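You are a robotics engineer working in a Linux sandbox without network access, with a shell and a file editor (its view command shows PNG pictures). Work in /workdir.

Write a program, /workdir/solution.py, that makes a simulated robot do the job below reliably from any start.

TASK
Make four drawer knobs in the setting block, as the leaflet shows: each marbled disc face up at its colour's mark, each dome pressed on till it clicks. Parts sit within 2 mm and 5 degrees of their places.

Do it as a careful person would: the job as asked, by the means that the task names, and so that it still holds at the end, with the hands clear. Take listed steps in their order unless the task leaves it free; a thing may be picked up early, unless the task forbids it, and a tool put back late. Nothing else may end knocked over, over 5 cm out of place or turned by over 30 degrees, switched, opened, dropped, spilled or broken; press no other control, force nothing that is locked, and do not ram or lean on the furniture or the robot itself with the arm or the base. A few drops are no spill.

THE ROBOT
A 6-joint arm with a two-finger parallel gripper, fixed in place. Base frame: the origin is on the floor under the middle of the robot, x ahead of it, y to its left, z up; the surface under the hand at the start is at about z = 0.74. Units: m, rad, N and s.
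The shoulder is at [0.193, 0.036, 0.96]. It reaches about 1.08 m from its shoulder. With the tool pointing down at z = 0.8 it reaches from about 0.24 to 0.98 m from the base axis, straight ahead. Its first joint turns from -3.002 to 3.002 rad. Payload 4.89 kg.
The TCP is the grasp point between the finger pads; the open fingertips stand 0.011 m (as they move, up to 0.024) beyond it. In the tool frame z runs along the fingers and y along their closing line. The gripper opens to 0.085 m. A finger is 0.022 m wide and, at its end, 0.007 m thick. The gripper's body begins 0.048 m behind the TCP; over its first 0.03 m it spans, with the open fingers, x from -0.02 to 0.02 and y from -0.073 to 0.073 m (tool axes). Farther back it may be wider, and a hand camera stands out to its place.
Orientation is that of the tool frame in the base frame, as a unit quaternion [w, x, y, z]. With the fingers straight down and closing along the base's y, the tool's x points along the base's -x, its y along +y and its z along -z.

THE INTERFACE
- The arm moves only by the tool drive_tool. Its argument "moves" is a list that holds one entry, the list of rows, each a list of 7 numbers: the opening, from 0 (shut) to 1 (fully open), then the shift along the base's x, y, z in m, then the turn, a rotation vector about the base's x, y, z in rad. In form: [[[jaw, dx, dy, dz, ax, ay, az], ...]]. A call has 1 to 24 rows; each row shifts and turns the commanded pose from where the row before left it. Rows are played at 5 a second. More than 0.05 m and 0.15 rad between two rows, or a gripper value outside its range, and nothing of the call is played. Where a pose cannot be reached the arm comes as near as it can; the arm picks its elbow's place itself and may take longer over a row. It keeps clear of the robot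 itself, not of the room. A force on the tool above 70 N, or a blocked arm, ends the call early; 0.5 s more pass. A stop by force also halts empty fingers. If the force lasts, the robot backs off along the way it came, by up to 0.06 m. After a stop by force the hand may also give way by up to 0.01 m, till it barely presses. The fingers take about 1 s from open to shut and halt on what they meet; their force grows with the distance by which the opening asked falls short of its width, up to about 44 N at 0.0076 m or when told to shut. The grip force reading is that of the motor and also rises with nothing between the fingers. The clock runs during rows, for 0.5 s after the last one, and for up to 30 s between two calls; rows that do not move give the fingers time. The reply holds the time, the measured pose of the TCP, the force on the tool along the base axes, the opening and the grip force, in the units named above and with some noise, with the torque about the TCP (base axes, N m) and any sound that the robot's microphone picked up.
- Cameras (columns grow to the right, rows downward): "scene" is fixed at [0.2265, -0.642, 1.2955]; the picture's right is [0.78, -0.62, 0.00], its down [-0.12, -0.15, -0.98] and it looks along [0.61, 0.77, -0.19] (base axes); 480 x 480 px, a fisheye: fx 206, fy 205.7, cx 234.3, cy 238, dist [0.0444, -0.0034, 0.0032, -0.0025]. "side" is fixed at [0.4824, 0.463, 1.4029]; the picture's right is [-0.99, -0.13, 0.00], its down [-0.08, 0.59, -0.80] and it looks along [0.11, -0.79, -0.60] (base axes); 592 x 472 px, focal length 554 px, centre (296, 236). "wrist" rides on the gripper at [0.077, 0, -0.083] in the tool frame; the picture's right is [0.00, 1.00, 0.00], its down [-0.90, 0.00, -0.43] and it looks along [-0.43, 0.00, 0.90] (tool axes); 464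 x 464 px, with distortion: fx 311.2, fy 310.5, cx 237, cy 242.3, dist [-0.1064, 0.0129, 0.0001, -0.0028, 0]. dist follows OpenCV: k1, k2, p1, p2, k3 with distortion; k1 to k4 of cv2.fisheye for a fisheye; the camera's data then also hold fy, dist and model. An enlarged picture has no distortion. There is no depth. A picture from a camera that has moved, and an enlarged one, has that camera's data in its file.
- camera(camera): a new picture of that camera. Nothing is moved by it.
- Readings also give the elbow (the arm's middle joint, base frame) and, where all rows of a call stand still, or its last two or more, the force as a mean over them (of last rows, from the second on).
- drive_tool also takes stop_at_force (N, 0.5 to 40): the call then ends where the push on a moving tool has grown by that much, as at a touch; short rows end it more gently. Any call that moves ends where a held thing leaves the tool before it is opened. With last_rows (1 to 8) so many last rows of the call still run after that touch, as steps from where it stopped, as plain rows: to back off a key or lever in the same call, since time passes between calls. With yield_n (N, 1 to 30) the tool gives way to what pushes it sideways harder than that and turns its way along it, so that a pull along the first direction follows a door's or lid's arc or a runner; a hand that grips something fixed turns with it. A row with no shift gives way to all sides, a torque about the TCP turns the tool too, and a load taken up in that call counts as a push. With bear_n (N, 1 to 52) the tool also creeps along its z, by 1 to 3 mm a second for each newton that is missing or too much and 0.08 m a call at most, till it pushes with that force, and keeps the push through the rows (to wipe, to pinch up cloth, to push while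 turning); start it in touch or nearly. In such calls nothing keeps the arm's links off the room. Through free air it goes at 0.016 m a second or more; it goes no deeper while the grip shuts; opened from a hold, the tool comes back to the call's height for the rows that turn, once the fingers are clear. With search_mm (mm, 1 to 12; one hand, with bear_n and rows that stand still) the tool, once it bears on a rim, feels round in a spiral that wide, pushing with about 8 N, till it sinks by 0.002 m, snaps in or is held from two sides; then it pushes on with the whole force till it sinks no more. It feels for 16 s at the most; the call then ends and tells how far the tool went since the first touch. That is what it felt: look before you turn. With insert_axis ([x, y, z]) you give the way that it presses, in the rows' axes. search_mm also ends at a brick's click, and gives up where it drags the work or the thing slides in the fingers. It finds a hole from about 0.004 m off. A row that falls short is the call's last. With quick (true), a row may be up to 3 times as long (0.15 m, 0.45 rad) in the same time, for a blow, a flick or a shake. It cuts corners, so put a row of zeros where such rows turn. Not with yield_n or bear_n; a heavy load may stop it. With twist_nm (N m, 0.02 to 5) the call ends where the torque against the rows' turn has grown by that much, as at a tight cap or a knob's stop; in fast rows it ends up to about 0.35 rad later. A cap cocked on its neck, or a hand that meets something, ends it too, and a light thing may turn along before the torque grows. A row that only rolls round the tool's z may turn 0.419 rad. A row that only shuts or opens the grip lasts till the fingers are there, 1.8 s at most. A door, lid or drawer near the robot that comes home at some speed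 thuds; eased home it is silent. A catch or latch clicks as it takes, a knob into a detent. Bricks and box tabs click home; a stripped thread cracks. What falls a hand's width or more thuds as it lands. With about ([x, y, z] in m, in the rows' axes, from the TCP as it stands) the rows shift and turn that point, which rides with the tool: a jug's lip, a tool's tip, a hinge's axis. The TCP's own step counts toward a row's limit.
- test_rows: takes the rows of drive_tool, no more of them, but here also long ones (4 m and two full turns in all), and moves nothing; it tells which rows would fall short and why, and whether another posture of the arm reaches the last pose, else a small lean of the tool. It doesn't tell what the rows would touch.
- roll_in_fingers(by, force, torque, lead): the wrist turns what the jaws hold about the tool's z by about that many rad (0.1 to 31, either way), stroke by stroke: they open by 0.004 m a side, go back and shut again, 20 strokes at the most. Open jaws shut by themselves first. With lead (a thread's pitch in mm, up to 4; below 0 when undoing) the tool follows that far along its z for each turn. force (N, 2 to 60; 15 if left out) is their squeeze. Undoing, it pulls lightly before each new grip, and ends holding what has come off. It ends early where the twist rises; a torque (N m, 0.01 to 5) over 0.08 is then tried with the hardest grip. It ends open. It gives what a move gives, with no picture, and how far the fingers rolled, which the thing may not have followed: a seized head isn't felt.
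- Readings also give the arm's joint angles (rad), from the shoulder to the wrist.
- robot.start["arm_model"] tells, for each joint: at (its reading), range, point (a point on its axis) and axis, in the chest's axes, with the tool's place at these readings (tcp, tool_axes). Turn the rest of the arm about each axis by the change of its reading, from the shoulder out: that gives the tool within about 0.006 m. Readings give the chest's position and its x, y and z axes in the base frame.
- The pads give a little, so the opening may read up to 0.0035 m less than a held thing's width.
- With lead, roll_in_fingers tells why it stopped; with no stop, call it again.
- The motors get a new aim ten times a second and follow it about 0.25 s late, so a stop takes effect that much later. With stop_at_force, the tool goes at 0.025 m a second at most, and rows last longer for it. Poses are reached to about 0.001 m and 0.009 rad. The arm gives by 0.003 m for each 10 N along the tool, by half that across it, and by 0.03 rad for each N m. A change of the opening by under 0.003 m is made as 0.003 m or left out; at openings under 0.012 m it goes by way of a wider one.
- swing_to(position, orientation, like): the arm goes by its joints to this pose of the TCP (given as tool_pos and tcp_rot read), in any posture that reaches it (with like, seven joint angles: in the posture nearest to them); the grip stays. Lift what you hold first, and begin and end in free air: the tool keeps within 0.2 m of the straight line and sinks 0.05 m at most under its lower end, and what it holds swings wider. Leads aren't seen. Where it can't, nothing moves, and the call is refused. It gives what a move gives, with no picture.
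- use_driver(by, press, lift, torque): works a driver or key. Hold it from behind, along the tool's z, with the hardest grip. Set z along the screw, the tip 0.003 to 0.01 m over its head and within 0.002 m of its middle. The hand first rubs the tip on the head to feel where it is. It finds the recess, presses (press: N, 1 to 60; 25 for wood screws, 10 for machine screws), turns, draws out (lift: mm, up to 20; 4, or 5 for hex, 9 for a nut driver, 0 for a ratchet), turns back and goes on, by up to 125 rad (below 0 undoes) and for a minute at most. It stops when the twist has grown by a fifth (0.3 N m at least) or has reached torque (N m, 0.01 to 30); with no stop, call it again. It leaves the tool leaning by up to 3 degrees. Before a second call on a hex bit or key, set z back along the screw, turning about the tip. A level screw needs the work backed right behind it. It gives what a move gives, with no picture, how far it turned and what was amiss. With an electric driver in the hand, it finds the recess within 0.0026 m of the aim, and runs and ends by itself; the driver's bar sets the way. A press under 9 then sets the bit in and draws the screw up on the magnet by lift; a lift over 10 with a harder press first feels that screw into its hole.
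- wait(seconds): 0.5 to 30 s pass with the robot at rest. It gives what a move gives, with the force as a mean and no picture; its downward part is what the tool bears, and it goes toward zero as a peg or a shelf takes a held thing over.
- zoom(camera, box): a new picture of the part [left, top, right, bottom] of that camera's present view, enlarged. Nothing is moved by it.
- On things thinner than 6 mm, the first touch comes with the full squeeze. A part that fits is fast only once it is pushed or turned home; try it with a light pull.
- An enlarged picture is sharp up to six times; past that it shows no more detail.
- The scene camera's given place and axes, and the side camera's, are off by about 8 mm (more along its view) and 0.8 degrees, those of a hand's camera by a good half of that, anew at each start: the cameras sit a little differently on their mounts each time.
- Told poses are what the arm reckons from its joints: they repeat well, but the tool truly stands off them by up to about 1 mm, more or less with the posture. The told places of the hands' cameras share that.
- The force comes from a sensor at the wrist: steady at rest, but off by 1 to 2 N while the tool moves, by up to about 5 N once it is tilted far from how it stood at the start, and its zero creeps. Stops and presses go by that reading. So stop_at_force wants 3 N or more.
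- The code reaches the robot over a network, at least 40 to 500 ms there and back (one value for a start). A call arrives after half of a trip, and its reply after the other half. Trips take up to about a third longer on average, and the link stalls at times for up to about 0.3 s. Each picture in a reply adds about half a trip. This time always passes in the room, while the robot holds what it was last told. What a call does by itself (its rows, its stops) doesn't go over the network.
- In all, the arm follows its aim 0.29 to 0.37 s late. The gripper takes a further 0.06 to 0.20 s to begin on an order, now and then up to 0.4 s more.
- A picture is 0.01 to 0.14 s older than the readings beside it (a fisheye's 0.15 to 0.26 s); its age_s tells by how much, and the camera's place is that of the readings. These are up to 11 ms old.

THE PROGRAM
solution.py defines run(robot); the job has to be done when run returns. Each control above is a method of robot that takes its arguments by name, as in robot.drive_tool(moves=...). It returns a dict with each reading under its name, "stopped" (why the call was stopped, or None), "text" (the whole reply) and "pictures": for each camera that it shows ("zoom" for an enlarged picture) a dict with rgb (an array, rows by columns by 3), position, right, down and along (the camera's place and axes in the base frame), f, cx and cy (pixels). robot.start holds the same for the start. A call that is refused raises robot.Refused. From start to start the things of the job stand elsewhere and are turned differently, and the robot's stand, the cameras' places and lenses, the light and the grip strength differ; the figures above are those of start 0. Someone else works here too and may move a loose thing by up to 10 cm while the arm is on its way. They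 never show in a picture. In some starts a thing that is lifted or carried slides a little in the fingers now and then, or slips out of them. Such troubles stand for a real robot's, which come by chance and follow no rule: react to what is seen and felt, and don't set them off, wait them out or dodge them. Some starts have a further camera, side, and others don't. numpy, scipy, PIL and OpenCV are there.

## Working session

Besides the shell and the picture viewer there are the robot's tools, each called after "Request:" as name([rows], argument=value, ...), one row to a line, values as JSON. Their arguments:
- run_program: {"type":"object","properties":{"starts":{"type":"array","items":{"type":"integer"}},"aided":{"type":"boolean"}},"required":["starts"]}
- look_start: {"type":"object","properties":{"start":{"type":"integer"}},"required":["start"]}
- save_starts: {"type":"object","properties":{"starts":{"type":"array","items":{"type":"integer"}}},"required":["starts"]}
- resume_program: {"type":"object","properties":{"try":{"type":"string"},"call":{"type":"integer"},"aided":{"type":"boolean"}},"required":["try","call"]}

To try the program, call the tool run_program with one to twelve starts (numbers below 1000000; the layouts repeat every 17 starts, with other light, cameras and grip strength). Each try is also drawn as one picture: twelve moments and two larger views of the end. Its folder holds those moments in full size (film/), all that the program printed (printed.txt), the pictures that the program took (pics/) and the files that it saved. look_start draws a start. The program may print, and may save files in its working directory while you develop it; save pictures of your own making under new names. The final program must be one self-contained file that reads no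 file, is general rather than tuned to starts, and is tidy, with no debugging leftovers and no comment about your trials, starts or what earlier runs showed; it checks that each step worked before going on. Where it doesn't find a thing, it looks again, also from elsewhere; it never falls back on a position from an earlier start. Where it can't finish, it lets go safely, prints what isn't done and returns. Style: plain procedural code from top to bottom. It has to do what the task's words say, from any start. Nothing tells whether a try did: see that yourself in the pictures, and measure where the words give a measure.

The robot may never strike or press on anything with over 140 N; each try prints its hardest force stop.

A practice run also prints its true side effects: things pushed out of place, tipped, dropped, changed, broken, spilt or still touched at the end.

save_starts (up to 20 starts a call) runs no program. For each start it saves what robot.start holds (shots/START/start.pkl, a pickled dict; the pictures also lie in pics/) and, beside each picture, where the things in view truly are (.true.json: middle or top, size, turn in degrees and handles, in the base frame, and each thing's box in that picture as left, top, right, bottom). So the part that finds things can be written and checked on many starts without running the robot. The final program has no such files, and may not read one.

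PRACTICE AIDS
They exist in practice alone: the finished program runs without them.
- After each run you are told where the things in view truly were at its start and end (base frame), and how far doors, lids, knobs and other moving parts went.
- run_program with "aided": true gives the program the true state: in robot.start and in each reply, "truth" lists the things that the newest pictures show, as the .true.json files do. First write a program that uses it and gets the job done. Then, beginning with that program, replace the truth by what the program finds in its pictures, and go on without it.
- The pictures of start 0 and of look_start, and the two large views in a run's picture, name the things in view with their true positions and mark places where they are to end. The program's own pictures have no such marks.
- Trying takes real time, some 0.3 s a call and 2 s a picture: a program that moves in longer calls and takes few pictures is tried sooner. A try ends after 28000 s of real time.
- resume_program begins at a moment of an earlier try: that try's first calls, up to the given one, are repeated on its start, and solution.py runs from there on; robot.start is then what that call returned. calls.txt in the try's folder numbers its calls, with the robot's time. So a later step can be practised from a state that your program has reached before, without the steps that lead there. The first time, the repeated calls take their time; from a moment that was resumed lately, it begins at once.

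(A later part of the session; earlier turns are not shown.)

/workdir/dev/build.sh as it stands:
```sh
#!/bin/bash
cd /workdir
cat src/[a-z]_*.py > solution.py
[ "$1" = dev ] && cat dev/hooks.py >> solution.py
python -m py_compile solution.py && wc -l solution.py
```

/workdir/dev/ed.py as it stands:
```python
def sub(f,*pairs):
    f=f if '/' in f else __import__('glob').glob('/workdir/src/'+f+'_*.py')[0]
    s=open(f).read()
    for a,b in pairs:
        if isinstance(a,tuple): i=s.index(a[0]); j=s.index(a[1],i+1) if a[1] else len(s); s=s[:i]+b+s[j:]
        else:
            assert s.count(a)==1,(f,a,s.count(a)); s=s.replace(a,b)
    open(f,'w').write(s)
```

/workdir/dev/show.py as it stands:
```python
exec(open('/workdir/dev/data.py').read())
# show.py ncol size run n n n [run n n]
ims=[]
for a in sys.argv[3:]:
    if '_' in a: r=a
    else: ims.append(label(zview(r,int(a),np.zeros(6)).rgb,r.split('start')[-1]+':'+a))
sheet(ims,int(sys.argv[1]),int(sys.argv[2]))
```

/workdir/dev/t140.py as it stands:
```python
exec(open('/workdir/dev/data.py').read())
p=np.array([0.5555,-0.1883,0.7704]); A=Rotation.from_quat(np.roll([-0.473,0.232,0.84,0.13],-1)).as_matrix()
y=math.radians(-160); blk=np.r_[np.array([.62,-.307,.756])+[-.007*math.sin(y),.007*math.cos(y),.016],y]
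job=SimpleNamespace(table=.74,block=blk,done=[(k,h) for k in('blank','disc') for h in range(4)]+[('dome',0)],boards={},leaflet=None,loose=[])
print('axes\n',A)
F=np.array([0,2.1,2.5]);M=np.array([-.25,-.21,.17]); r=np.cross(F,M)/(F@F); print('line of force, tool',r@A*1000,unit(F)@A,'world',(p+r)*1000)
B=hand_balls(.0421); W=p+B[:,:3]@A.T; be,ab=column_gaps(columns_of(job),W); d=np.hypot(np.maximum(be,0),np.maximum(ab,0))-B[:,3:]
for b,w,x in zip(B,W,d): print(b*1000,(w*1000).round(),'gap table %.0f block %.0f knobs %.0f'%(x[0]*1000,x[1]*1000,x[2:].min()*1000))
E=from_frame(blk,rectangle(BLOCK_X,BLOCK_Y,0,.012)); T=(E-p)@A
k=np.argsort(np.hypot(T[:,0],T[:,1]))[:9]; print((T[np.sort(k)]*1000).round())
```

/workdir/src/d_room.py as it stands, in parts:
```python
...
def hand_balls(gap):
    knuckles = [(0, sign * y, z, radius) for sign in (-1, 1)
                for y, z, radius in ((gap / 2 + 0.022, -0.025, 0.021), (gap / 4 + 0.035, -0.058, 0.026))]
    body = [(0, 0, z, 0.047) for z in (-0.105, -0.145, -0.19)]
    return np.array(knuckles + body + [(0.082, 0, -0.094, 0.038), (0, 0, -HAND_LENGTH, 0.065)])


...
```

View /workdir/runs/027_start140/film.png

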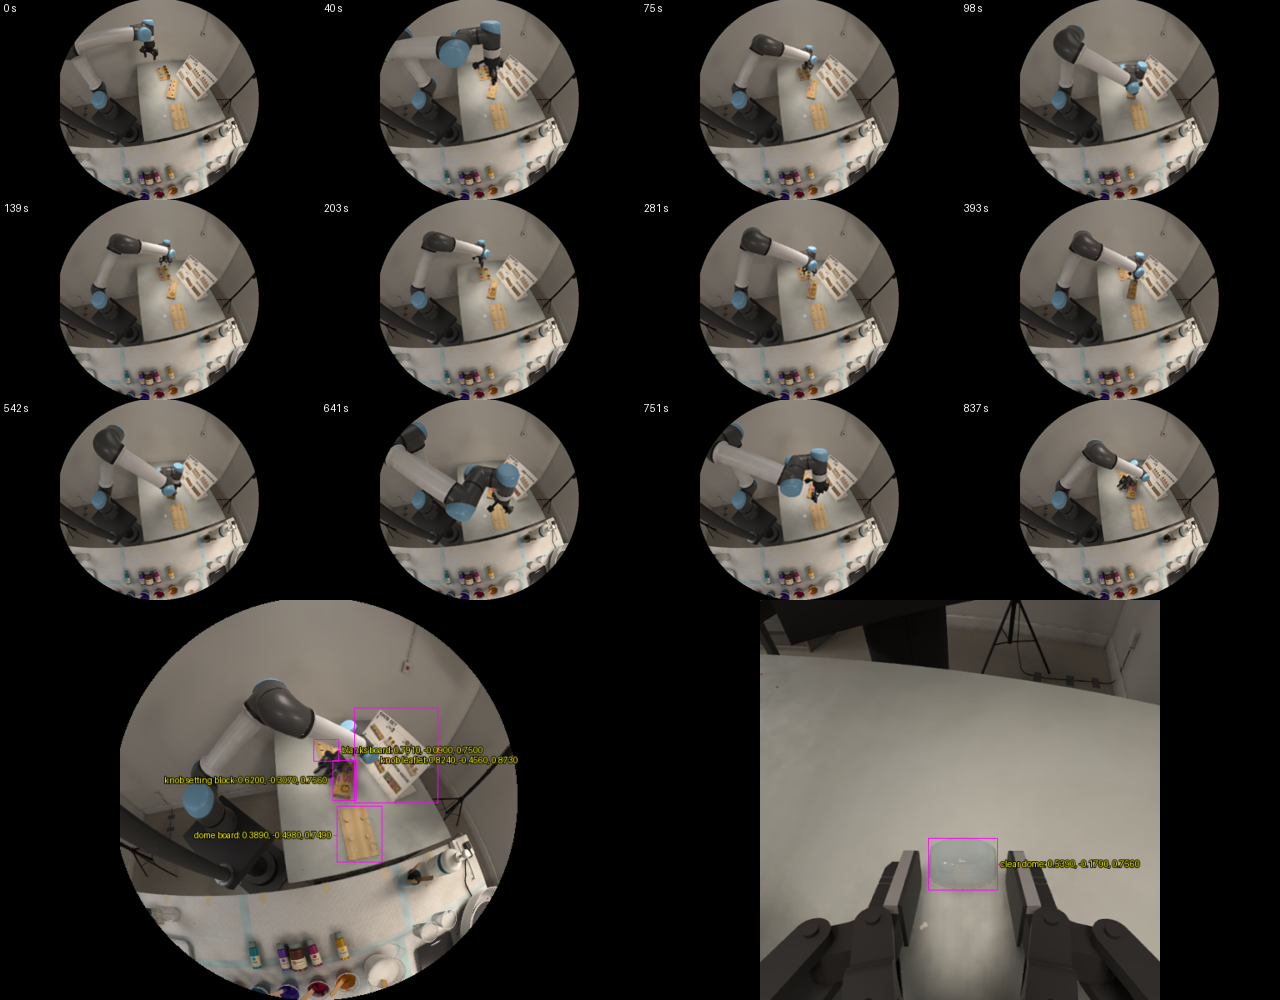

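```bash
cd /workdir; cat > solution.py <<'E'
def run(robot):
    g = 0.0418 / 0.085
    still = [[g, 0, 0, 0, 0, 0, 0]] * 4
    def show(r): print(r['tool_pos'], r.get('mean force'), r['moment'])
    r = robot.drive_tool(moves=[still]); show(r); f0 = r['mean force']
    while r['tool_pos'][2] > 0.766:
        r = robot.drive_tool(moves=[[[g, 0, 0, -0.004 if r['tool_pos'][2] > 0.777 else -0.001, 0, 0, 0]] + still]); show(r)
        if max(abs(a - b) for a, b in zip(r['mean force'], f0)) > 5: break
E
```

```text
(no output)
```

Request:
resume_program(try="024_start140", call=484)

```text
start 140: the program ran to its end; ended at 855 s after 11 calls; force stops 0; side effects: kn block is still touched; picture: runs/028_start140/film.png
truly, at the start (base frame, m): knob setting block middle [0.62, -0.307, 0.756], turned -160.0 degrees; brass knob blank middle [0.884, -0.051, 0.766], turned -135.0 degrees; teal marbled disc middle [0.743, -0.084, 0.76], turned -135.0 degrees; brass knob blank middle [0.84, -0.095, 0.766], turned -135.0 degrees; purple marbled disc middle [0.825, -0.002, 0.76], turned -85.0 degrees; brass knob blank middle [0.795, -0.139, 0.766], turned -135.0 degrees; pink marbled disc middle [0.702, -0.125, 0.76], turned -35.0 degrees; brass knob blank middle [0.751, -0.184, 0.766], turned -135.0 degrees; gold marbled disc middle [0.784, -0.043, 0.76], turned 15.0 degrees; clear dome middle [0.317, -0.397, 0.748], turned -95.0 degrees; clear dome middle [0.341, -0.526, 0.757], turned -147.0 degrees; clear dome middle [0.458, -0.517, 0.757], turned 123.0 degrees; clear dome middle [0.36, -0.588, 0.757], turned -84.0 degrees; blanks board middle [0.791, -0.09, 0.75], turned -135.0 degrees
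truly, at the end (base frame, m): knob setting block middle [0.62, -0.307, 0.756], turned -160.0 degrees; brass knob blank middle [0.593, -0.326, 0.775], turned 146.0 degrees; teal marbled disc middle [0.71, -0.283, 0.784], turned -130.0 degrees; brass knob blank middle [0.652, -0.305, 0.775], turned 156.0 degrees; purple marbled disc middle [0.652, -0.305, 0.784], turned -122.0 degrees; brass knob blank middle [0.535, -0.347, 0.775], turned 140.0 degrees; pink marbled disc middle [0.594, -0.326, 0.784], turned -8.0 degrees; brass knob blank middle [0.71, -0.284, 0.775], turned 164.0 degrees; gold marbled disc middle [0.534, -0.347, 0.784], turned -19.0 degrees; clear dome middle [0.539, -0.179, 0.756], turned -122.0 degrees; clear dome middle [0.71, -0.284, 0.795], turned -107.0 degrees; clear dome middle [0.458, -0.517, 0.757], turned 123.0 degrees; clear dome middle [0.36, -0.588, 0.757], turned -84.0 degrees; blanks board middle [0.791, -0.09, 0.75], turned -135.0 degrees; dome board middle [0.389, -0.498, 0.749], turned -138.0 degrees; knob leaflet middle [0.824, -0.456, 0.873], turned -123.0 degrees
truly, parts that move: gold bottle lid turns from 0 (shut) to 150 (open) degrees: 0 at the start, 0 to 0 on the way, 0 at the end
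[0.5553, -0.1882, 0.7832] [0.8, 1.77, 0.18] [-0.12, 0.01, 0.17]
[0.5554, -0.1881, 0.779] [0.81, 1.66, 0.34] [-0.09, -0.01, 0.19]
[0.5554, -0.1881, 0.7751] [1.03, 1.56, 0.41] [-0.11, 0.01, 0.19]
[0.5554, -0.1881, 0.774] [1.05, 1.54, 0.14] [-0.1, 0.03, 0.2]
[0.5553, -0.188, 0.773] [0.9, 1.82, 0.15] [-0.15, -0.01, 0.23]
[0.5555, -0.188, 0.7722] [1.0, 1.73, 0.28] [-0.14, 0.0, 0.21]
[0.5554, -0.1879, 0.7711] [0.92, 1.68, 0.24] [-0.11, 0.0, 0.19]
[0.5553, -0.188, 0.7703] [0.56, 2.04, 0.85] [-0.15, -0.03, 0.2]
[0.5553, -0.188, 0.7698] [0.19, 2.07, 2.33] [-0.24, -0.17, 0.15]
[0.5554, -0.188, 0.7694] [-0.26, 2.39, 3.54] [-0.34, -0.26, 0.19]
[0.5555, -0.1881, 0.7686] [-1.03, 2.7, 5.28] [-0.44, -0.4, 0.17]
```

```bash
cd /workdir && dev/build.sh && cmp solution.py /tmp/clean_027.py; cat $(ls -d runs/*_start140 | tail -1)/printed.txt | cut -c1-200
```

```text
1737 solution.py
[0.5553, -0.1882, 0.7832] [0.8, 1.77, 0.18] [-0.12, 0.01, 0.17]
[0.5554, -0.1881, 0.779] [0.81, 1.66, 0.34] [-0.09, -0.01, 0.19]
[0.5554, -0.1881, 0.7751] [1.03, 1.56, 0.41] [-0.11, 0.01, 0.19]
[0.5554, -0.1881, 0.774] [1.05, 1.54, 0.14] [-0.1, 0.03, 0.2]
[0.5553, -0.188, 0.773] [0.9, 1.82, 0.15] [-0.15, -0.01, 0.23]
[0.5555, -0.188, 0.7722] [1.0, 1.73, 0.28] [-0.14, 0.0, 0.21]
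[0.5554, -0.1879, 0.7711] [0.92, 1.68, 0.24] [-0.11, 0.0, 0.19]
[0.5553, -0.188, 0.7703] [0.56, 2.04, 0.85] [-0.15, -0.03, 0.2]
[0.5553, -0.188, 0.7698] [0.19, 2.07, 2.33] [-0.24, -0.17, 0.15]
[0.5554, -0.188, 0.7694] [-0.26, 2.39, 3.54] [-0.34, -0.26, 0.19]
[0.5555, -0.1881, 0.7686] [-1.03, 2.7, 5.28] [-0.44, -0.4, 0.17]
```

```bash
cd /workdir && python - <<'E'
exec(open('dev/ed.py').read())
sub('d',("""for z in (-0.105, -0.145, -0.19)]
""","""for z in (-0.105, -0.145, -0.19)]
    body += [(-0.034, y, -0.098, 0.023) for y in (-0.012, 0.012)]
"""))
E
python dev/t140.py | grep -- "-34\." ; dev/build.sh && python dev/lint.py && rm -rf /tmp/src_029 && cp -r src /tmp/src_029; grep -c "DEV HOOKS" solution.py
```

```text
[-34. -12. -98.  23.] [ 636. -251.  792.] gap table 29 block -2 knobs 12
[-34.  12. -98.  23.] [ 649. -230.  792.] gap table 29 block 6 knobs 31
1738 solution.py
unused ['run']
survey unused set() missing {'setback'} shadow set()
fit_all unused set() missing {'setback'} shadow set()
long [] lines 1738
[] None
0
```

Request:
run_program(starts=[148,149,150,151,152,153,154,155,156,157,158,159])

```text
start 148: the program ran to its end; ended at 1045 s after 585 calls; force stops 0; side effects: none; picture: runs/029_start148/film.png
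truly, at the start (base frame, m): knob setting block middle [0.592, -0.341, 0.756], turned -132.0 degrees; brass knob blank middle [0.931, -0.129, 0.757], turned -78.0 degrees; teal marbled disc middle [0.743, -0.155, 0.76], turned -135.0 degrees; brass knob blank middle [0.84, -0.166, 0.766], turned -135.0 degrees; purple marbled disc middle [0.825, -0.073, 0.76], turned -85.0 degrees; brass knob blank middle [0.795, -0.21, 0.766], turned -135.0 degrees; pink marbled disc middle [0.702, -0.196, 0.76], turned -35.0 degrees; brass knob blank middle [0.76, -0.3, 0.757], turned -57.0 degrees; gold marbled disc middle [0.784, -0.114, 0.76], turned 15.0 degrees; clear dome middle [0.329, -0.457, 0.753], turned -103.0 degrees; clear dome middle [0.258, -0.6, 0.753], turned -60.0 degrees; clear dome middle [0.419, -0.516, 0.764], turned 17.0 degrees; clear dome middle [0.372, -0.575, 0.757], turned 100.0 degrees
truly, at the end (base frame, m): knob setting block middle [0.591, -0.34, 0.756], turned -132.0 degrees; brass knob blank middle [0.659, -0.277, 0.775], turned -98.0 degrees; teal marbled disc middle [0.66, -0.277, 0.784], turned -139.0 degrees; brass knob blank middle [0.577, -0.368, 0.775], turned -165.0 degrees; purple marbled disc middle [0.618, -0.322, 0.784], turned -103.0 degrees; brass knob blank middle [0.535, -0.415, 0.775], turned -164.0 degrees; pink marbled disc middle [0.577, -0.368, 0.784], turned -59.0 degrees; brass knob blank middle [0.618, -0.323, 0.775], turned -47.0 degrees; gold marbled disc middle [0.535, -0.415, 0.784], turned -6.0 degrees; clear dome middle [0.577, -0.368, 0.795], turned -121.0 degrees; clear dome middle [0.618, -0.323, 0.795], turned -68.0 degrees; clear dome middle [0.659, -0.277, 0.795], turned -25.0 degrees; clear dome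 middle [0.535, -0.415, 0.795], turned 110.0 degrees; knob leaflet middle [0.735, -0.598, 0.873], turned -122.0 degrees; blanks board middle [0.791, -0.161, 0.75], turned -135.0 degrees; dome board middle [0.375, -0.55, 0.749], turned -118.0 degrees
truly, parts that move: gold bottle lid turns from 0 (shut) to 150 (open) degrees: 0 at the start, 0 to 0 on the way, 0 at the end
All four knobs are made.

start 149: the program ran to its end; ended at 864 s after 603 calls; force stops 0; side effects: none; picture: runs/029_start149/film.png
truly, at the start (base frame, m): knob setting block middle [0.582, -0.285, 0.756], turned -135.0 degrees; brass knob blank middle [0.877, -0.057, 0.766], turned -135.0 degrees; teal marbled disc middle [0.736, -0.09, 0.76], turned -135.0 degrees; brass knob blank middle [0.832, -0.101, 0.766], turned -135.0 degrees; purple marbled disc middle [0.818, -0.008, 0.76], turned -85.0 degrees; brass knob blank middle [0.814, -0.175, 0.757], turned -174.0 degrees; pink marbled disc middle [0.695, -0.131, 0.76], turned -35.0 degrees; brass knob blank middle [0.744, -0.189, 0.766], turned -135.0 degrees; gold marbled disc middle [0.777, -0.049, 0.76], turned 15.0 degrees; clear dome middle [0.418, -0.426, 0.766], turned -132.0 degrees; clear dome middle [0.379, -0.497, 0.763], turned 86.0 degrees; clear dome middle [0.484, -0.44, 0.757], turned -131.0 degrees; clear dome middle [0.475, -0.5, 0.762], turned 162.0 degrees; blanks board middle [0.783, -0.096, 0.75], turned -135.0 degrees
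truly, at the end (base frame, m): knob setting block middle [0.582, -0.285, 0.756], turned -135.0 degrees; brass knob blank middle [0.522, -0.356, 0.775], turned -175.0 degrees; teal marbled disc middle [0.653, -0.225, 0.784], turned -147.0 degrees; brass knob blank middle [0.566, -0.313, 0.775], turned -155.0 degrees; purple marbled disc middle [0.61, -0.269, 0.784], turned -103.0 degrees; brass knob blank middle [0.654, -0.225, 0.775], turned -164.0 degrees; pink marbled disc middle [0.565, -0.313, 0.784], turned -49.0 degrees; brass knob blank middle [0.61, -0.269, 0.775], turned -144.0 degrees; gold marbled disc middle [0.522, -0.356, 0.784], turned -22.0 degrees; clear dome middle [0.654, -0.225, 0.795], turned -102.0 degrees; clear dome middle [0.566, -0.313, 0.795], turned 54.0 degrees; clear dome middle [0.61, -0.269, 0.795], turned -101.0 degrees; clear dome middle [0.522, -0.356, 0.795], turned -154.0 degrees; knob leaflet middle [0.738, -0.523, 0.873], turned -120.0 degrees; dome board middle [0.407, -0.496, 0.749], turned -132.0 degrees; blanks board middle [0.783, -0.096, 0.75], turned -135.0 degrees
All four knobs are made.

start 150: the program ran to its end; ended at 1097 s after 664 calls; force stops 0; side effects: none; picture: runs/029_start150/film.png
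truly, at the start (base frame, m): knob setting block middle [0.57, -0.364, 0.756], turned -80.0 degrees; brass knob blank middle [0.884, -0.121, 0.766], turned -135.0 degrees; teal marbled disc middle [0.743, -0.155, 0.76], turned -135.0 degrees; brass knob blank middle [0.84, -0.166, 0.766], turned -135.0 degrees; purple marbled disc middle [0.825, -0.073, 0.76], turned -85.0 degrees; brass knob blank middle [0.795, -0.21, 0.766], turned -135.0 degrees; pink marbled disc middle [0.702, -0.196, 0.76], turned -35.0 degrees; brass knob blank middle [0.726, -0.286, 0.754], turned 8.0 degrees; gold marbled disc middle [0.784, -0.114, 0.76], turned 15.0 degrees; clear dome middle [0.377, -0.505, 0.757], turned -142.0 degrees; clear dome middle [0.303, -0.583, 0.757], turned 33.0 degrees; clear dome middle [0.498, -0.552, 0.753], turned 140.0 degrees; clear dome middle [0.397, -0.589, 0.766], turned -136.0 degrees; dome board middle [0.393, -0.54, 0.749], turned -136.0 degrees; gold bottle lid middle [-0.005, -0.703, 0.778], turned to 0.0 degrees (shut 0.0, open 150.0); berry bottle lid middle [-0.079, -0.635, 0.778], turned to 0.0 degrees (shut 0.0, open 150.0)
truly, at the end (base frame, m): knob setting block middle [0.57, -0.364, 0.756], turned -80.0 degrees; brass knob blank middle [0.573, -0.332, 0.775], turned 120.0 degrees; teal marbled disc middle [0.563, -0.272, 0.784], turned -139.0 degrees; brass knob blank middle [0.594, -0.455, 0.775], turned -176.0 degrees; purple marbled disc middle [0.573, -0.333, 0.784], turned -107.0 degrees; brass knob blank middle [0.584, -0.394, 0.775], turned -154.0 degrees; pink marbled disc middle [0.584, -0.394, 0.784], turned -60.0 degrees; brass knob blank middle [0.563, -0.271, 0.775], turned -8.0 degrees; gold marbled disc middle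 [0.594, -0.455, 0.784], turned -5.0 degrees; clear dome middle [0.573, -0.332, 0.795], turned -102.0 degrees; clear dome middle [0.584, -0.394, 0.795], turned 115.0 degrees; clear dome middle [0.563, -0.271, 0.795], turned 146.0 degrees; clear dome middle [0.594, -0.455, 0.795], turned -116.0 degrees; knob leaflet middle [0.777, -0.562, 0.873], turned -145.0 degrees; dome board middle [0.393, -0.54, 0.749], turned -136.0 degrees; blanks board middle [0.791, -0.161, 0.75], turned -135.0 degrees
truly, parts that move: gold bottle lid turns from 0 (shut) to 150 (open) degrees: 0 at the start, 0 to 0 on the way, 0 at the end; berry bottle lid turns from 0 (shut) to 150 (open) degrees: 0 at the start, 0 to 0 on the way, 0 at the end
Trying again: the part slipped from the fingers.
Trying again: the part slipped from the fingers.
Trying again: the dome was not gripped as planned.
All four knobs are made.

start 151: the program ran to its end; ended at 995 s after 628 calls; force stops 0; side effects: none; picture: runs/029_start151/film.png
truly, at the start (base frame, m): knob setting block middle [0.566, -0.363, 0.756], turned -130.0 degrees; brass knob blank middle [0.913, -0.079, 0.754], turned -160.0 degrees; teal marbled disc middle [0.743, -0.155, 0.76], turned -135.0 degrees; brass knob blank middle [0.84, -0.166, 0.766], turned -135.0 degrees; purple marbled disc middle [0.825, -0.073, 0.76], turned -85.0 degrees; brass knob blank middle [0.795, -0.21, 0.766], turned -135.0 degrees; pink marbled disc middle [0.702, -0.196, 0.76], turned -35.0 degrees; brass knob blank middle [0.751, -0.254, 0.766], turned -135.0 degrees; gold marbled disc middle [0.784, -0.114, 0.76], turned 15.0 degrees; clear dome middle [0.337, -0.465, 0.753], turned -130.0 degrees; clear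 dome middle [0.281, -0.588, 0.757], turned 42.0 degrees; clear dome middle [0.483, -0.561, 0.754], turned 84.0 degrees; clear dome middle [0.309, -0.629, 0.757], turned -53.0 degrees; dome board middle [0.36, -0.552, 0.749], turned -146.0 degrees
truly, at the end (base frame, m): knob setting block middle [0.566, -0.363, 0.756], turned -130.0 degrees; brass knob blank middle [0.631, -0.296, 0.775], turned 129.0 degrees; teal marbled disc middle [0.632, -0.297, 0.784], turned -163.0 degrees; brass knob blank middle [0.552, -0.392, 0.775], turned -165.0 degrees; purple marbled disc middle [0.591, -0.344, 0.784], turned -131.0 degrees; brass knob blank middle [0.513, -0.44, 0.775], turned 175.0 degrees; pink marbled disc middle [0.552, -0.392, 0.784], turned -58.0 degrees; brass knob blank middle [0.592, -0.344, 0.775], turned -155.0 degrees; gold marbled disc middle [0.513, -0.441, 0.784], turned -26.0 degrees; clear dome middle [0.513, -0.44, 0.795], turned -132.0 degrees; clear dome middle [0.552, -0.392, 0.795], turned 72.0 degrees; clear dome middle [0.631, -0.296, 0.795], turned 101.0 degrees; clear dome middle [0.592, -0.344, 0.795], turned -23.0 degrees; knob leaflet middle [0.745, -0.571, 0.873], turned -126.0 degrees; dome board middle [0.36, -0.552, 0.749], turned -146.0 degrees; blanks board middle [0.791, -0.161, 0.75], turned -135.0 degrees
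All four knobs are made.

start 152: the program ran to its end; ended at 1134 s after 745 calls; force stops 0; side effects: none; picture: runs/029_start152/film.png
truly, at the start (base frame, m): knob setting block middle [0.559, 0.204, 0.756], turned -16.0 degrees; brass knob blank middle [0.607, 0.579, 0.766], turned -89.0 degrees; teal marbled disc middle [0.533, 0.455, 0.76], turned -89.0 degrees; brass knob blank middle [0.608, 0.517, 0.766], turned -89.0 degrees; purple marbled disc middle [0.531, 0.571, 0.76], turned -39.0 degrees; brass knob blank middle [0.636, 0.455, 0.766], turned 109.0 degrees; pink marbled disc middle [0.534, 0.397, 0.76], turned 11.0 degrees; brass knob blank middle [0.61, 0.391, 0.766], turned -89.0 degrees; gold marbled disc middle [0.532, 0.513, 0.76], turned 61.0 degrees; clear dome middle [0.429, 0.019, 0.748], turned -150.0 degrees; clear dome middle [0.394, -0.101, 0.748], turned 88.0 degrees; clear dome middle [0.583, 0.0, 0.763], turned 3.0 degrees; clear dome middle [0.542, -0.087, 0.757], turned 94.0 degrees; clean stir stick middle [0.704, -0.311, 0.839], turned 171.0 degrees; clean stir stick middle [0.719, -0.351, 0.839], turned 48.0 degrees; stick pot middle [0.7, -0.335, 0.804], turned 0.0 degrees
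truly, at the end (base frame, m): knob setting block middle [0.559, 0.204, 0.756], turned -16.0 degrees; brass knob blank middle [0.591, 0.204, 0.775], turned -119.0 degrees; teal marbled disc middle [0.472, 0.238, 0.784], turned -103.0 degrees; brass knob blank middle [0.531, 0.22, 0.775], turned -110.0 degrees; purple marbled disc middle [0.532, 0.22, 0.784], turned -68.0 degrees; brass knob blank middle [0.472, 0.238, 0.775], turned 85.0 degrees; pink marbled disc middle [0.592, 0.203, 0.784], turned -2.0 degrees; brass knob blank middle [0.651, 0.187, 0.775], turned -94.0 degrees; gold marbled disc middle [0.651, 0.187, 0.784], turned 35.0 degrees; clear dome middle [0.651, 0.187, 0.795], turned -96.0 degrees; clear dome middle [0.591, 0.204, 0.795], turned 30.0 degrees; clear dome middle [0.531, 0.22, 0.795], turned 85.0 degrees; clear dome middle [0.472, 0.238, 0.795], turned 135.0 degrees; knob leaflet middle [0.829, 0.255, 0.873], turned -84.0 degrees; dome board middle [0.534, -0.069, 0.749], turned -106.0 degrees; blanks board middle [0.57, 0.485, 0.75], turned -89.0 degrees
truly, parts that move: gold bottle lid turns from 0 (shut) to 150 (open) degrees: 0 at the start, 0 to 0 on the way, 0 at the end; berry bottle lid turns from 0 (shut) to 150 (open) degrees: 0 at the start, 0 to 0 on the way, 0 at the end
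Trying again: the part slipped from the fingers.
Trying again: the dome does not go in.
All four knobs are made.

start 153: the program ran to its end; ended at 904 s after 590 calls; force stops 0; side effects: none; picture: runs/029_start153/film.png
truly, at the start (base frame, m): knob setting block middle [0.604, -0.298, 0.756], turned -99.0 degrees; brass knob blank middle [0.887, -0.057, 0.766], turned -135.0 degrees; teal marbled disc middle [0.746, -0.089, 0.76], turned -135.0 degrees; brass knob blank middle [0.842, -0.101, 0.766], turned -135.0 degrees; purple marbled disc middle [0.829, -0.008, 0.76], turned -85.0 degrees; brass knob blank middle [0.798, -0.145, 0.766], turned -135.0 degrees; pink marbled disc middle [0.705, -0.13, 0.76], turned -35.0 degrees; brass knob blank middle [0.753, -0.189, 0.766], turned -135.0 degrees; gold marbled disc middle [0.787, -0.049, 0.76], turned 15.0 degrees; clear dome middle [0.442, -0.401, 0.757], turned 78.0 degrees; clear dome middle [0.315, -0.518, 0.757], turned 114.0 degrees; clear dome middle [0.467, -0.501, 0.757], turned -88.0 degrees; clear dome middle [0.401, -0.547, 0.763], turned 24.0 degrees; dome board middle [0.404, -0.488, 0.749], turned -126.0 degrees
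truly, at the end (base frame, m): knob setting block middle [0.604, -0.298, 0.756], turned -99.0 degrees; brass knob blank middle [0.617, -0.269, 0.775], turned -164.0 degrees; teal marbled disc middle [0.626, -0.208, 0.784], turned -154.0 degrees; brass knob blank middle [0.607, -0.33, 0.775], turned -165.0 degrees; purple marbled disc middle [0.616, -0.269, 0.784], turned -123.0 degrees; brass knob blank middle [0.598, -0.392, 0.775], turned -175.0 degrees; pink marbled disc middle [0.608, -0.331, 0.784], turned -50.0 degrees; brass knob blank middle [0.626, -0.208, 0.775], turned -134.0 degrees; gold marbled disc middle [0.599, -0.391, 0.784], turned -37.0 degrees; clear dome middle [0.626, -0.208, 0.795], turned 58.0 degrees; clear dome middle [0.598, -0.392, 0.795], turned 144.0 degrees; clear dome middle [0.607, -0.33, 0.795], turned -69.0 degrees; clear dome middle [0.617, -0.269, 0.795], turned 129.0 degrees; knob leaflet middle [0.844, -0.427, 0.873], turned -124.0 degrees; blanks board middle [0.793, -0.096, 0.75], turned -135.0 degrees; dome board middle [0.404, -0.488, 0.749], turned -126.0 degrees
All four knobs are made.

start 154: the program ran to its end; ended at 1165 s after 658 calls; force stops 0; side effects: none; picture: runs/029_start154/film.png
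truly, at the start (base frame, m): knob setting block middle [0.594, -0.304, 0.756], turned 27.0 degrees; brass knob blank middle [0.884, -0.051, 0.766], turned -135.0 degrees; teal marbled disc middle [0.743, -0.084, 0.76], turned -135.0 degrees; brass knob blank middle [0.872, -0.128, 0.754], turned 114.0 degrees; purple marbled disc middle [0.825, -0.002, 0.76], turned -85.0 degrees; brass knob blank middle [0.795, -0.139, 0.766], turned -135.0 degrees; pink marbled disc middle [0.702, -0.125, 0.76], turned -35.0 degrees; brass knob blank middle [0.751, -0.184, 0.766], turned -135.0 degrees; gold marbled disc middle [0.784, -0.043, 0.76], turned 15.0 degrees; clear dome middle [0.4, -0.427, 0.766], turned -138.0 degrees; clear dome middle [0.282, -0.54, 0.757], turned 165.0 degrees; clear dome middle [0.466, -0.578, 0.748], turned 144.0 degrees; clear dome middle [0.386, -0.59, 0.755], turned -177.0 degrees; dome board middle [0.381, -0.495, 0.749], turned -138.0 degrees; clean stir stick middle [0.314, -0.753, 0.839], turned 126.0 degrees; clean stir stick middle [0.296, -0.792, 0.839], turned 3.0 degrees
truly, at the end (base frame, m): knob setting block middle [0.594, -0.304, 0.756], turned 27.0 degrees; brass knob blank middle [0.619, -0.283, 0.775], turned -164.0 degrees; teal marbled disc middle [0.508, -0.34, 0.784], turned -167.0 degrees; brass knob blank middle [0.674, -0.255, 0.775], turned 158.0 degrees; purple marbled disc middle [0.563, -0.312, 0.784], turned -122.0 degrees; brass knob blank middle [0.508, -0.34, 0.775], turned -174.0 degrees; pink marbled disc middle [0.619, -0.283, 0.784], turned -51.0 degrees; brass knob blank middle [0.563, -0.312, 0.775], turned -143.0 degrees; gold marbled disc middle [0.674, -0.255, 0.784], turned 2.0 degrees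; clear dome middle [0.674, -0.255, 0.795], turned -98.0 degrees; clear dome middle [0.563, -0.312, 0.795], turned -154.0 degrees; clear dome middle [0.508, -0.34, 0.795], turned -74.0 degrees; clear dome middle [0.619, -0.283, 0.795], turned -164.0 degrees; knob leaflet middle [0.813, -0.414, 0.873], turned -135.0 degrees; dome board middle [0.381, -0.495, 0.749], turned -138.0 degrees; blanks board middle [0.791, -0.09, 0.75], turned -135.0 degrees
truly, parts that move: gold bottle lid turns from 0 (shut) to 150 (open) degrees: 0 at the start, 0 to 0 on the way, 0 at the end
All four knobs are made.

start 155: the program ran to its end; ended at 1089 s after 620 calls; force stops 0; side effects: none; picture: runs/029_start155/film.png
truly, at the start (base frame, m): knob setting block middle [0.52, -0.346, 0.756], turned -43.0 degrees; brass knob blank middle [0.884, -0.051, 0.766], turned -135.0 degrees; teal marbled disc middle [0.743, -0.084, 0.76], turned -135.0 degrees; brass knob blank middle [0.84, -0.095, 0.766], turned -135.0 degrees; purple marbled disc middle [0.825, -0.002, 0.76], turned -85.0 degrees; brass knob blank middle [0.795, -0.139, 0.766], turned -135.0 degrees; pink marbled disc middle [0.702, -0.125, 0.76], turned -35.0 degrees; brass knob blank middle [0.751, -0.184, 0.766], turned -135.0 degrees; gold marbled disc middle [0.784, -0.043, 0.76], turned 15.0 degrees; clear dome middle [0.413, -0.411, 0.757], turned 128.0 degrees; clear dome middle [0.363, -0.477, 0.757], turned -79.0 degrees; clear dome middle [0.488, -0.559, 0.748], turned -152.0 degrees; clear dome middle [0.308, -0.576, 0.757], turned -142.0 degrees; dome board middle [0.367, -0.495, 0.749], turned -137.0 degrees
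truly, at the end (base frame, m): knob setting block middle [0.52, -0.346, 0.756], turned -43.0 degrees; brass knob blank middle [0.548, -0.361, 0.775], turned -174.0 degrees; teal marbled disc middle [0.458, -0.278, 0.784], turned -150.0 degrees; brass knob blank middle [0.457, -0.277, 0.775], turned -174.0 degrees; purple marbled disc middle [0.502, -0.32, 0.784], turned -130.0 degrees; brass knob blank middle [0.503, -0.32, 0.775], turned -167.0 degrees; pink marbled disc middle [0.549, -0.362, 0.784], turned -38.0 degrees; brass knob blank middle [0.594, -0.403, 0.775], turned -153.0 degrees; gold marbled disc middle [0.594, -0.403, 0.784], turned -17.0 degrees; clear dome middle [0.548, -0.361, 0.795], turned -152.0 degrees; clear dome middle [0.457, -0.277, 0.795], turned -89.0 degrees; clear dome middle [0.594, -0.403, 0.795], turned -151.0 degrees; clear dome middle [0.503, -0.32, 0.795], turned -112.0 degrees; dome board middle [0.367, -0.495, 0.749], turned -137.0 degrees; knob leaflet middle [0.861, -0.402, 0.873], turned -125.0 degrees; blanks board middle [0.791, -0.09, 0.75], turned -135.0 degrees
All four knobs are made.

start 156: the program ran to its end; ended at 991 s after 660 calls; force stops 0; side effects: none; picture: runs/029_start156/film.png
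truly, at the start (base frame, m): knob setting block middle [0.39, -0.56, 0.756], turned -83.0 degrees; brass knob blank middle [0.678, -0.612, 0.766], turned 178.0 degrees; teal marbled disc middle [0.558, -0.532, 0.76], turned 178.0 degrees; brass knob blank middle [0.616, -0.61, 0.766], turned 178.0 degrees; purple marbled disc middle [0.673, -0.536, 0.76], turned -132.0 degrees; brass knob blank middle [0.553, -0.608, 0.766], turned 178.0 degrees; pink marbled disc middle [0.5, -0.531, 0.76], turned -82.0 degrees; brass knob blank middle [0.491, -0.607, 0.766], turned 178.0 degrees; gold marbled disc middle [0.615, -0.534, 0.76], turned -32.0 degrees; clear dome middle [0.088, -0.537, 0.766], turned 177.0 degrees; clear dome middle [-0.019, -0.525, 0.763], turned 172.0 degrees; clear dome middle [0.136, -0.636, 0.757], turned 171.0 degrees; clear dome middle [0.011, -0.624, 0.763], turned 94.0 degrees; knob leaflet middle [0.28, -0.831, 0.873], turned -176.0 degrees; dome board middle [0.027, -0.573, 0.749], turned 177.0 degrees; blanks board middle [0.585, -0.571, 0.75], turned 178.0 degrees
truly, at the end (base frame, m): knob setting block middle [0.39, -0.56, 0.756], turned -83.0 degrees; brass knob blank middle [0.402, -0.59, 0.775], turned 159.0 degrees; teal marbled disc middle [0.386, -0.468, 0.784], turned -163.0 degrees; brass knob blank middle [0.386, -0.467, 0.775], turned 168.0 degrees; purple marbled disc middle [0.394, -0.529, 0.784], turned -163.0 degrees; brass knob blank middle [0.394, -0.528, 0.775], turned 168.0 degrees; pink marbled disc middle [0.402, -0.59, 0.784], turned -33.0 degrees; brass knob blank middle [0.41, -0.651, 0.775], turned 178.0 degrees; gold marbled disc middle [0.41, -0.651, 0.784], turned -18.0 degrees; clear dome middle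 [0.41, -0.651, 0.795], turned -153.0 degrees; clear dome middle [0.402, -0.59, 0.795], turned 126.0 degrees; clear dome middle [0.386, -0.467, 0.795], turned -159.0 degrees; clear dome middle [0.394, -0.528, 0.795], turned 64.0 degrees; blanks board middle [0.585, -0.571, 0.75], turned 178.0 degrees; knob leaflet middle [0.28, -0.831, 0.873], turned -176.0 degrees; dome board middle [0.027, -0.573, 0.749], turned 177.0 degrees
All four knobs are made.

start 157: the program ran to its end; ended at 1042 s after 722 calls; force stops 0; side effects: none; picture: runs/029_start157/film.png
truly, at the start (base frame, m): knob setting block middle [0.62, -0.307, 0.756], turned -160.0 degrees; brass knob blank middle [0.884, -0.051, 0.766], turned -135.0 degrees; teal marbled disc middle [0.743, -0.084, 0.76], turned -135.0 degrees; brass knob blank middle [0.84, -0.095, 0.766], turned -135.0 degrees; purple marbled disc middle [0.825, -0.002, 0.76], turned -85.0 degrees; brass knob blank middle [0.795, -0.139, 0.766], turned -135.0 degrees; pink marbled disc middle [0.702, -0.125, 0.76], turned -35.0 degrees; brass knob blank middle [0.751, -0.184, 0.766], turned -135.0 degrees; gold marbled disc middle [0.784, -0.043, 0.76], turned 15.0 degrees; clear dome middle [0.317, -0.397, 0.748], turned -95.0 degrees; clear dome middle [0.341, -0.526, 0.757], turned -147.0 degrees; clear dome middle [0.458, -0.517, 0.757], turned 123.0 degrees; clear dome middle [0.36, -0.588, 0.757], turned -84.0 degrees; dome board middle [0.389, -0.498, 0.749], turned -138.0 degrees
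truly, at the end (base frame, m): knob setting block middle [0.62, -0.307, 0.756], turned -160.0 degrees; brass knob blank middle [0.652, -0.305, 0.775], turned -164.0 degrees; teal marbled disc middle [0.71, -0.284, 0.784], turned -148.0 degrees; brass knob blank middle [0.535, -0.347, 0.775], turned -174.0 degrees; purple marbled disc middle [0.652, -0.305, 0.784], turned -118.0 degrees; brass knob blank middle [0.593, -0.326, 0.775], turned -155.0 degrees; pink marbled disc middle [0.594, -0.326, 0.784], turned -51.0 degrees; brass knob blank middle [0.71, -0.284, 0.775], turned -135.0 degrees; gold marbled disc middle [0.535, -0.347, 0.784], turned -22.0 degrees; clear dome middle [0.535, -0.347, 0.795], turned -126.0 degrees; clear dome middle [0.71, -0.284, 0.795], turned -105.0 degrees; clear dome middle [0.593, -0.326, 0.795], turned 153.0 degrees; clear dome middle [0.652, -0.305, 0.795], turned -54.0 degrees; knob leaflet middle [0.824, -0.456, 0.873], turned -123.0 degrees; blanks board middle [0.791, -0.09, 0.75], turned -135.0 degrees; dome board middle [0.389, -0.498, 0.749], turned -138.0 degrees
Trying again: the part slipped from the fingers.
Trying again: the dome was not gripped as planned.
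Trying again: the part slipped from the fingers.
Trying again: the part slipped from the fingers.
All four knobs are made.

start 158: the program ran to its end; ended at 1043 s after 717 calls; force stops 0; side effects: none; picture: runs/029_start158/film.png
truly, at the start (base frame, m): knob setting block middle [0.547, -0.319, 0.756], turned -146.0 degrees; brass knob blank middle [0.848, -0.083, 0.766], turned -135.0 degrees; teal marbled disc middle [0.708, -0.116, 0.76], turned -135.0 degrees; brass knob blank middle [0.804, -0.127, 0.766], turned -135.0 degrees; purple marbled disc middle [0.789, -0.034, 0.76], turned -85.0 degrees; brass knob blank middle [0.76, -0.171, 0.766], turned -135.0 degrees; pink marbled disc middle [0.667, -0.157, 0.76], turned -35.0 degrees; brass knob blank middle [0.741, -0.248, 0.757], turned -67.0 degrees; gold marbled disc middle [0.748, -0.075, 0.76], turned 15.0 degrees; clear dome middle [0.334, -0.395, 0.757], turned -134.0 degrees; clear dome middle [0.275, -0.544, 0.763], turned 151.0 degrees; clear dome middle [0.398, -0.465, 0.762], turned -156.0 degrees; clear dome middle [0.447, -0.565, 0.748], turned 39.0 degrees; dome board middle [0.333, -0.519, 0.749], turned -123.0 degrees
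truly, at the end (base frame, m): knob setting block middle [0.547, -0.319, 0.756], turned -146.0 degrees; brass knob blank middle [0.577, -0.309, 0.775], turned -155.0 degrees; teal marbled disc middle [0.629, -0.274, 0.784], turned -138.0 degrees; brass knob blank middle [0.526, -0.343, 0.775], turned -165.0 degrees; purple marbled disc middle [0.577, -0.309, 0.784], turned -95.0 degrees; brass knob blank middle [0.475, -0.378, 0.775], turned 180.0 degrees; pink marbled disc middle [0.526, -0.343, 0.784], turned -40.0 degrees; brass knob blank middle [0.629, -0.274, 0.775], turned -67.0 degrees; gold marbled disc middle [0.474, -0.378, 0.784], turned -20.0 degrees; clear dome middle [0.526, -0.343, 0.795], turned -115.0 degrees; clear dome middle [0.577, -0.309, 0.795], turned -136.0 degrees; clear dome middle [0.629, -0.274, 0.795], turned 151.0 degrees; clear dome middle [0.475, -0.378, 0.795], turned 82.0 degrees; knob leaflet middle [0.706, -0.561, 0.873], turned -136.0 degrees; dome board middle [0.333, -0.519, 0.749], turned -123.0 degrees; blanks board middle [0.755, -0.122, 0.75], turned -135.0 degrees
Trying again: the dome slid in the fingers.
All four knobs are made.

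start 159: the program ran to its end; ended at 1221 s after 653 calls; force stops 0; side effects: none; picture: runs/029_start159/film.png
truly, at the start (base frame, m): knob setting block middle [0.655, 0.131, 0.756], turned -7.0 degrees; brass knob blank middle [0.712, 0.524, 0.766], turned -88.0 degrees; teal marbled disc middle [0.641, 0.398, 0.76], turned -88.0 degrees; brass knob blank middle [0.715, 0.462, 0.766], turned -88.0 degrees; purple marbled disc middle [0.636, 0.514, 0.76], turned -38.0 degrees; brass knob blank middle [0.717, 0.399, 0.766], turned -88.0 degrees; pink marbled disc middle [0.643, 0.34, 0.76], turned 12.0 degrees; brass knob blank middle [0.72, 0.336, 0.766], turned -88.0 degrees; gold marbled disc middle [0.639, 0.456, 0.76], turned 62.0 degrees; clear dome middle [0.617, -0.083, 0.762], turned 165.0 degrees; clear dome middle [0.633, -0.165, 0.763], turned 160.0 degrees; clear dome middle [0.739, -0.082, 0.756], turned 53.0 degrees; clear dome middle [0.795, -0.177, 0.748], turned -35.0 degrees; dome board middle [0.67, -0.108, 0.749], turned -77.0 degrees; knob leaflet middle [0.92, 0.235, 0.873], turned -94.0 degrees; blanks board middle [0.678, 0.429, 0.75], turned -88.0 degrees
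truly, at the end (base frame, m): knob setting block middle [0.655, 0.131, 0.756], turned -7.0 degrees; brass knob blank middle [0.749, 0.127, 0.775], turned -118.0 degrees; teal marbled disc middle [0.565, 0.15, 0.784], turned -104.0 degrees; brass knob blank middle [0.687, 0.134, 0.775], turned 158.0 degrees; purple marbled disc middle [0.625, 0.142, 0.784], turned -67.0 degrees; brass knob blank middle [0.564, 0.15, 0.775], turned -127.0 degrees; pink marbled disc middle [0.687, 0.135, 0.784], turned 11.0 degrees; brass knob blank middle [0.626, 0.142, 0.775], turned -108.0 degrees; gold marbled disc middle [0.748, 0.127, 0.784], turned 36.0 degrees; clear dome middle [0.687, 0.134, 0.795], turned -102.0 degrees; clear dome middle [0.626, 0.142, 0.795], turned -86.0 degrees; clear dome middle [0.564, 0.15, 0.795], turned 35.0 degrees; clear dome middle [0.749, 0.127, 0.795], turned 165.0 degrees; knob leaflet middle [0.92, 0.235, 0.873], turned -94.0 degrees; dome board middle [0.67, -0.108, 0.749], turned -77.0 degrees; blanks board middle [0.678, 0.429, 0.75], turned -88.0 degrees
Trying again: the part slipped from the fingers.
All four knobs are made.
```

```bash
cd /workdir
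python - <<'E'
import numpy as np
D={148:((591,-340,-132),[659,-277,577,-368,535,-415,618,-323],[660,-277,618,-322,577,-368,535,-415]),
149:((582,-285,-135),[522,-356,566,-313,654,-225,610,-269],[653,-225,610,-269,565,-313,522,-356]),
150:((570,-364,-80),[573,-332,594,-455,584,-394,563,-271],[563,-272,573,-333,584,-394,594,-455]),
151:((566,-363,-130),[631,-296,552,-392,513,-440,592,-344],[632,-297,591,-344,552,-392,513,-441]),
152:((559,204,-16),[591,204,531,220,472,238,651,187],[472,238,532,220,592,203,651,187]),
153:((604,-298,-99),[617,-269,607,-330,598,-392,626,-208],[626,-208,616,-269,608,-331,599,-391]),
154:((594,-304,27),[619,-283,674,-255,508,-340,563,-312],[508,-340,563,-312,619,-283,674,-255]),
155:((520,-346,-43),[548,-361,457,-277,503,-320,594,-403],[458,-278,502,-320,549,-362,594,-403]),
156:((390,-560,-83),[402,-590,386,-467,394,-528,410,-651],[386,-468,394,-529,402,-590,410,-651]),
157:((620,-307,-160),[652,-305,535,-347,593,-326,710,-284],[710,-284,652,-305,594,-326,535,-347]),
158:((547,-319,-146),[577,-309,526,-343,475,-378,629,-274],[629,-274,577,-309,526,-343,474,-378]),
159:((655,131,-7),[749,127,687,134,564,150,626,142],[565,150,625,142,687,135,748,127])}
for s,((x,y,a),b,d) in D.items():
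    a=np.radians(a); u=np.array([np.cos(a),np.sin(a)]); v=np.array([-u[1],u[0]])
    H=np.array([x,y])+7*v+np.outer((np.arange(4)-1.5)*62,u)
    print(s,'blank/dome %.1f'%np.linalg.norm(np.reshape(b,(4,1,2))-H,axis=2).min(0).max(),'disc %.1f'%np.linalg.norm(np.reshape(d,(4,2))-H,axis=1).max(),end=' | ')
E
python dev/show.py 4 300 $(for s in $(seq 148 159); do echo 029_start$s -1; done); echo; cmp solution.py runs/029_start159/solution.py && echo "solution.py is the tested file"; grep -nE "open\(|pickle|truth|_log|TODO" solution.py
```

```text
148 blank/dome 1.7 disc 2.1 | 149 blank/dome 1.5 disc 1.5 | 150 blank/dome 2.3 disc 2.4 | 151 blank/dome 1.9 disc 2.7 | 152 blank/dome 2.0 disc 2.0 | 153 blank/dome 1.9 disc 2.6 | 154 blank/dome 0.9 disc 0.9 | 155 blank/dome 1.8 disc 1.8 | 156 blank/dome 1.8 disc 1.8 | 157 blank/dome 2.2 disc 2.2 | 158 blank/dome 1.7 disc 1.6 | 159 blank/dome 1.0 disc 1.6 | 
solution.py is the tested file
```

View /workdir/my/m.png

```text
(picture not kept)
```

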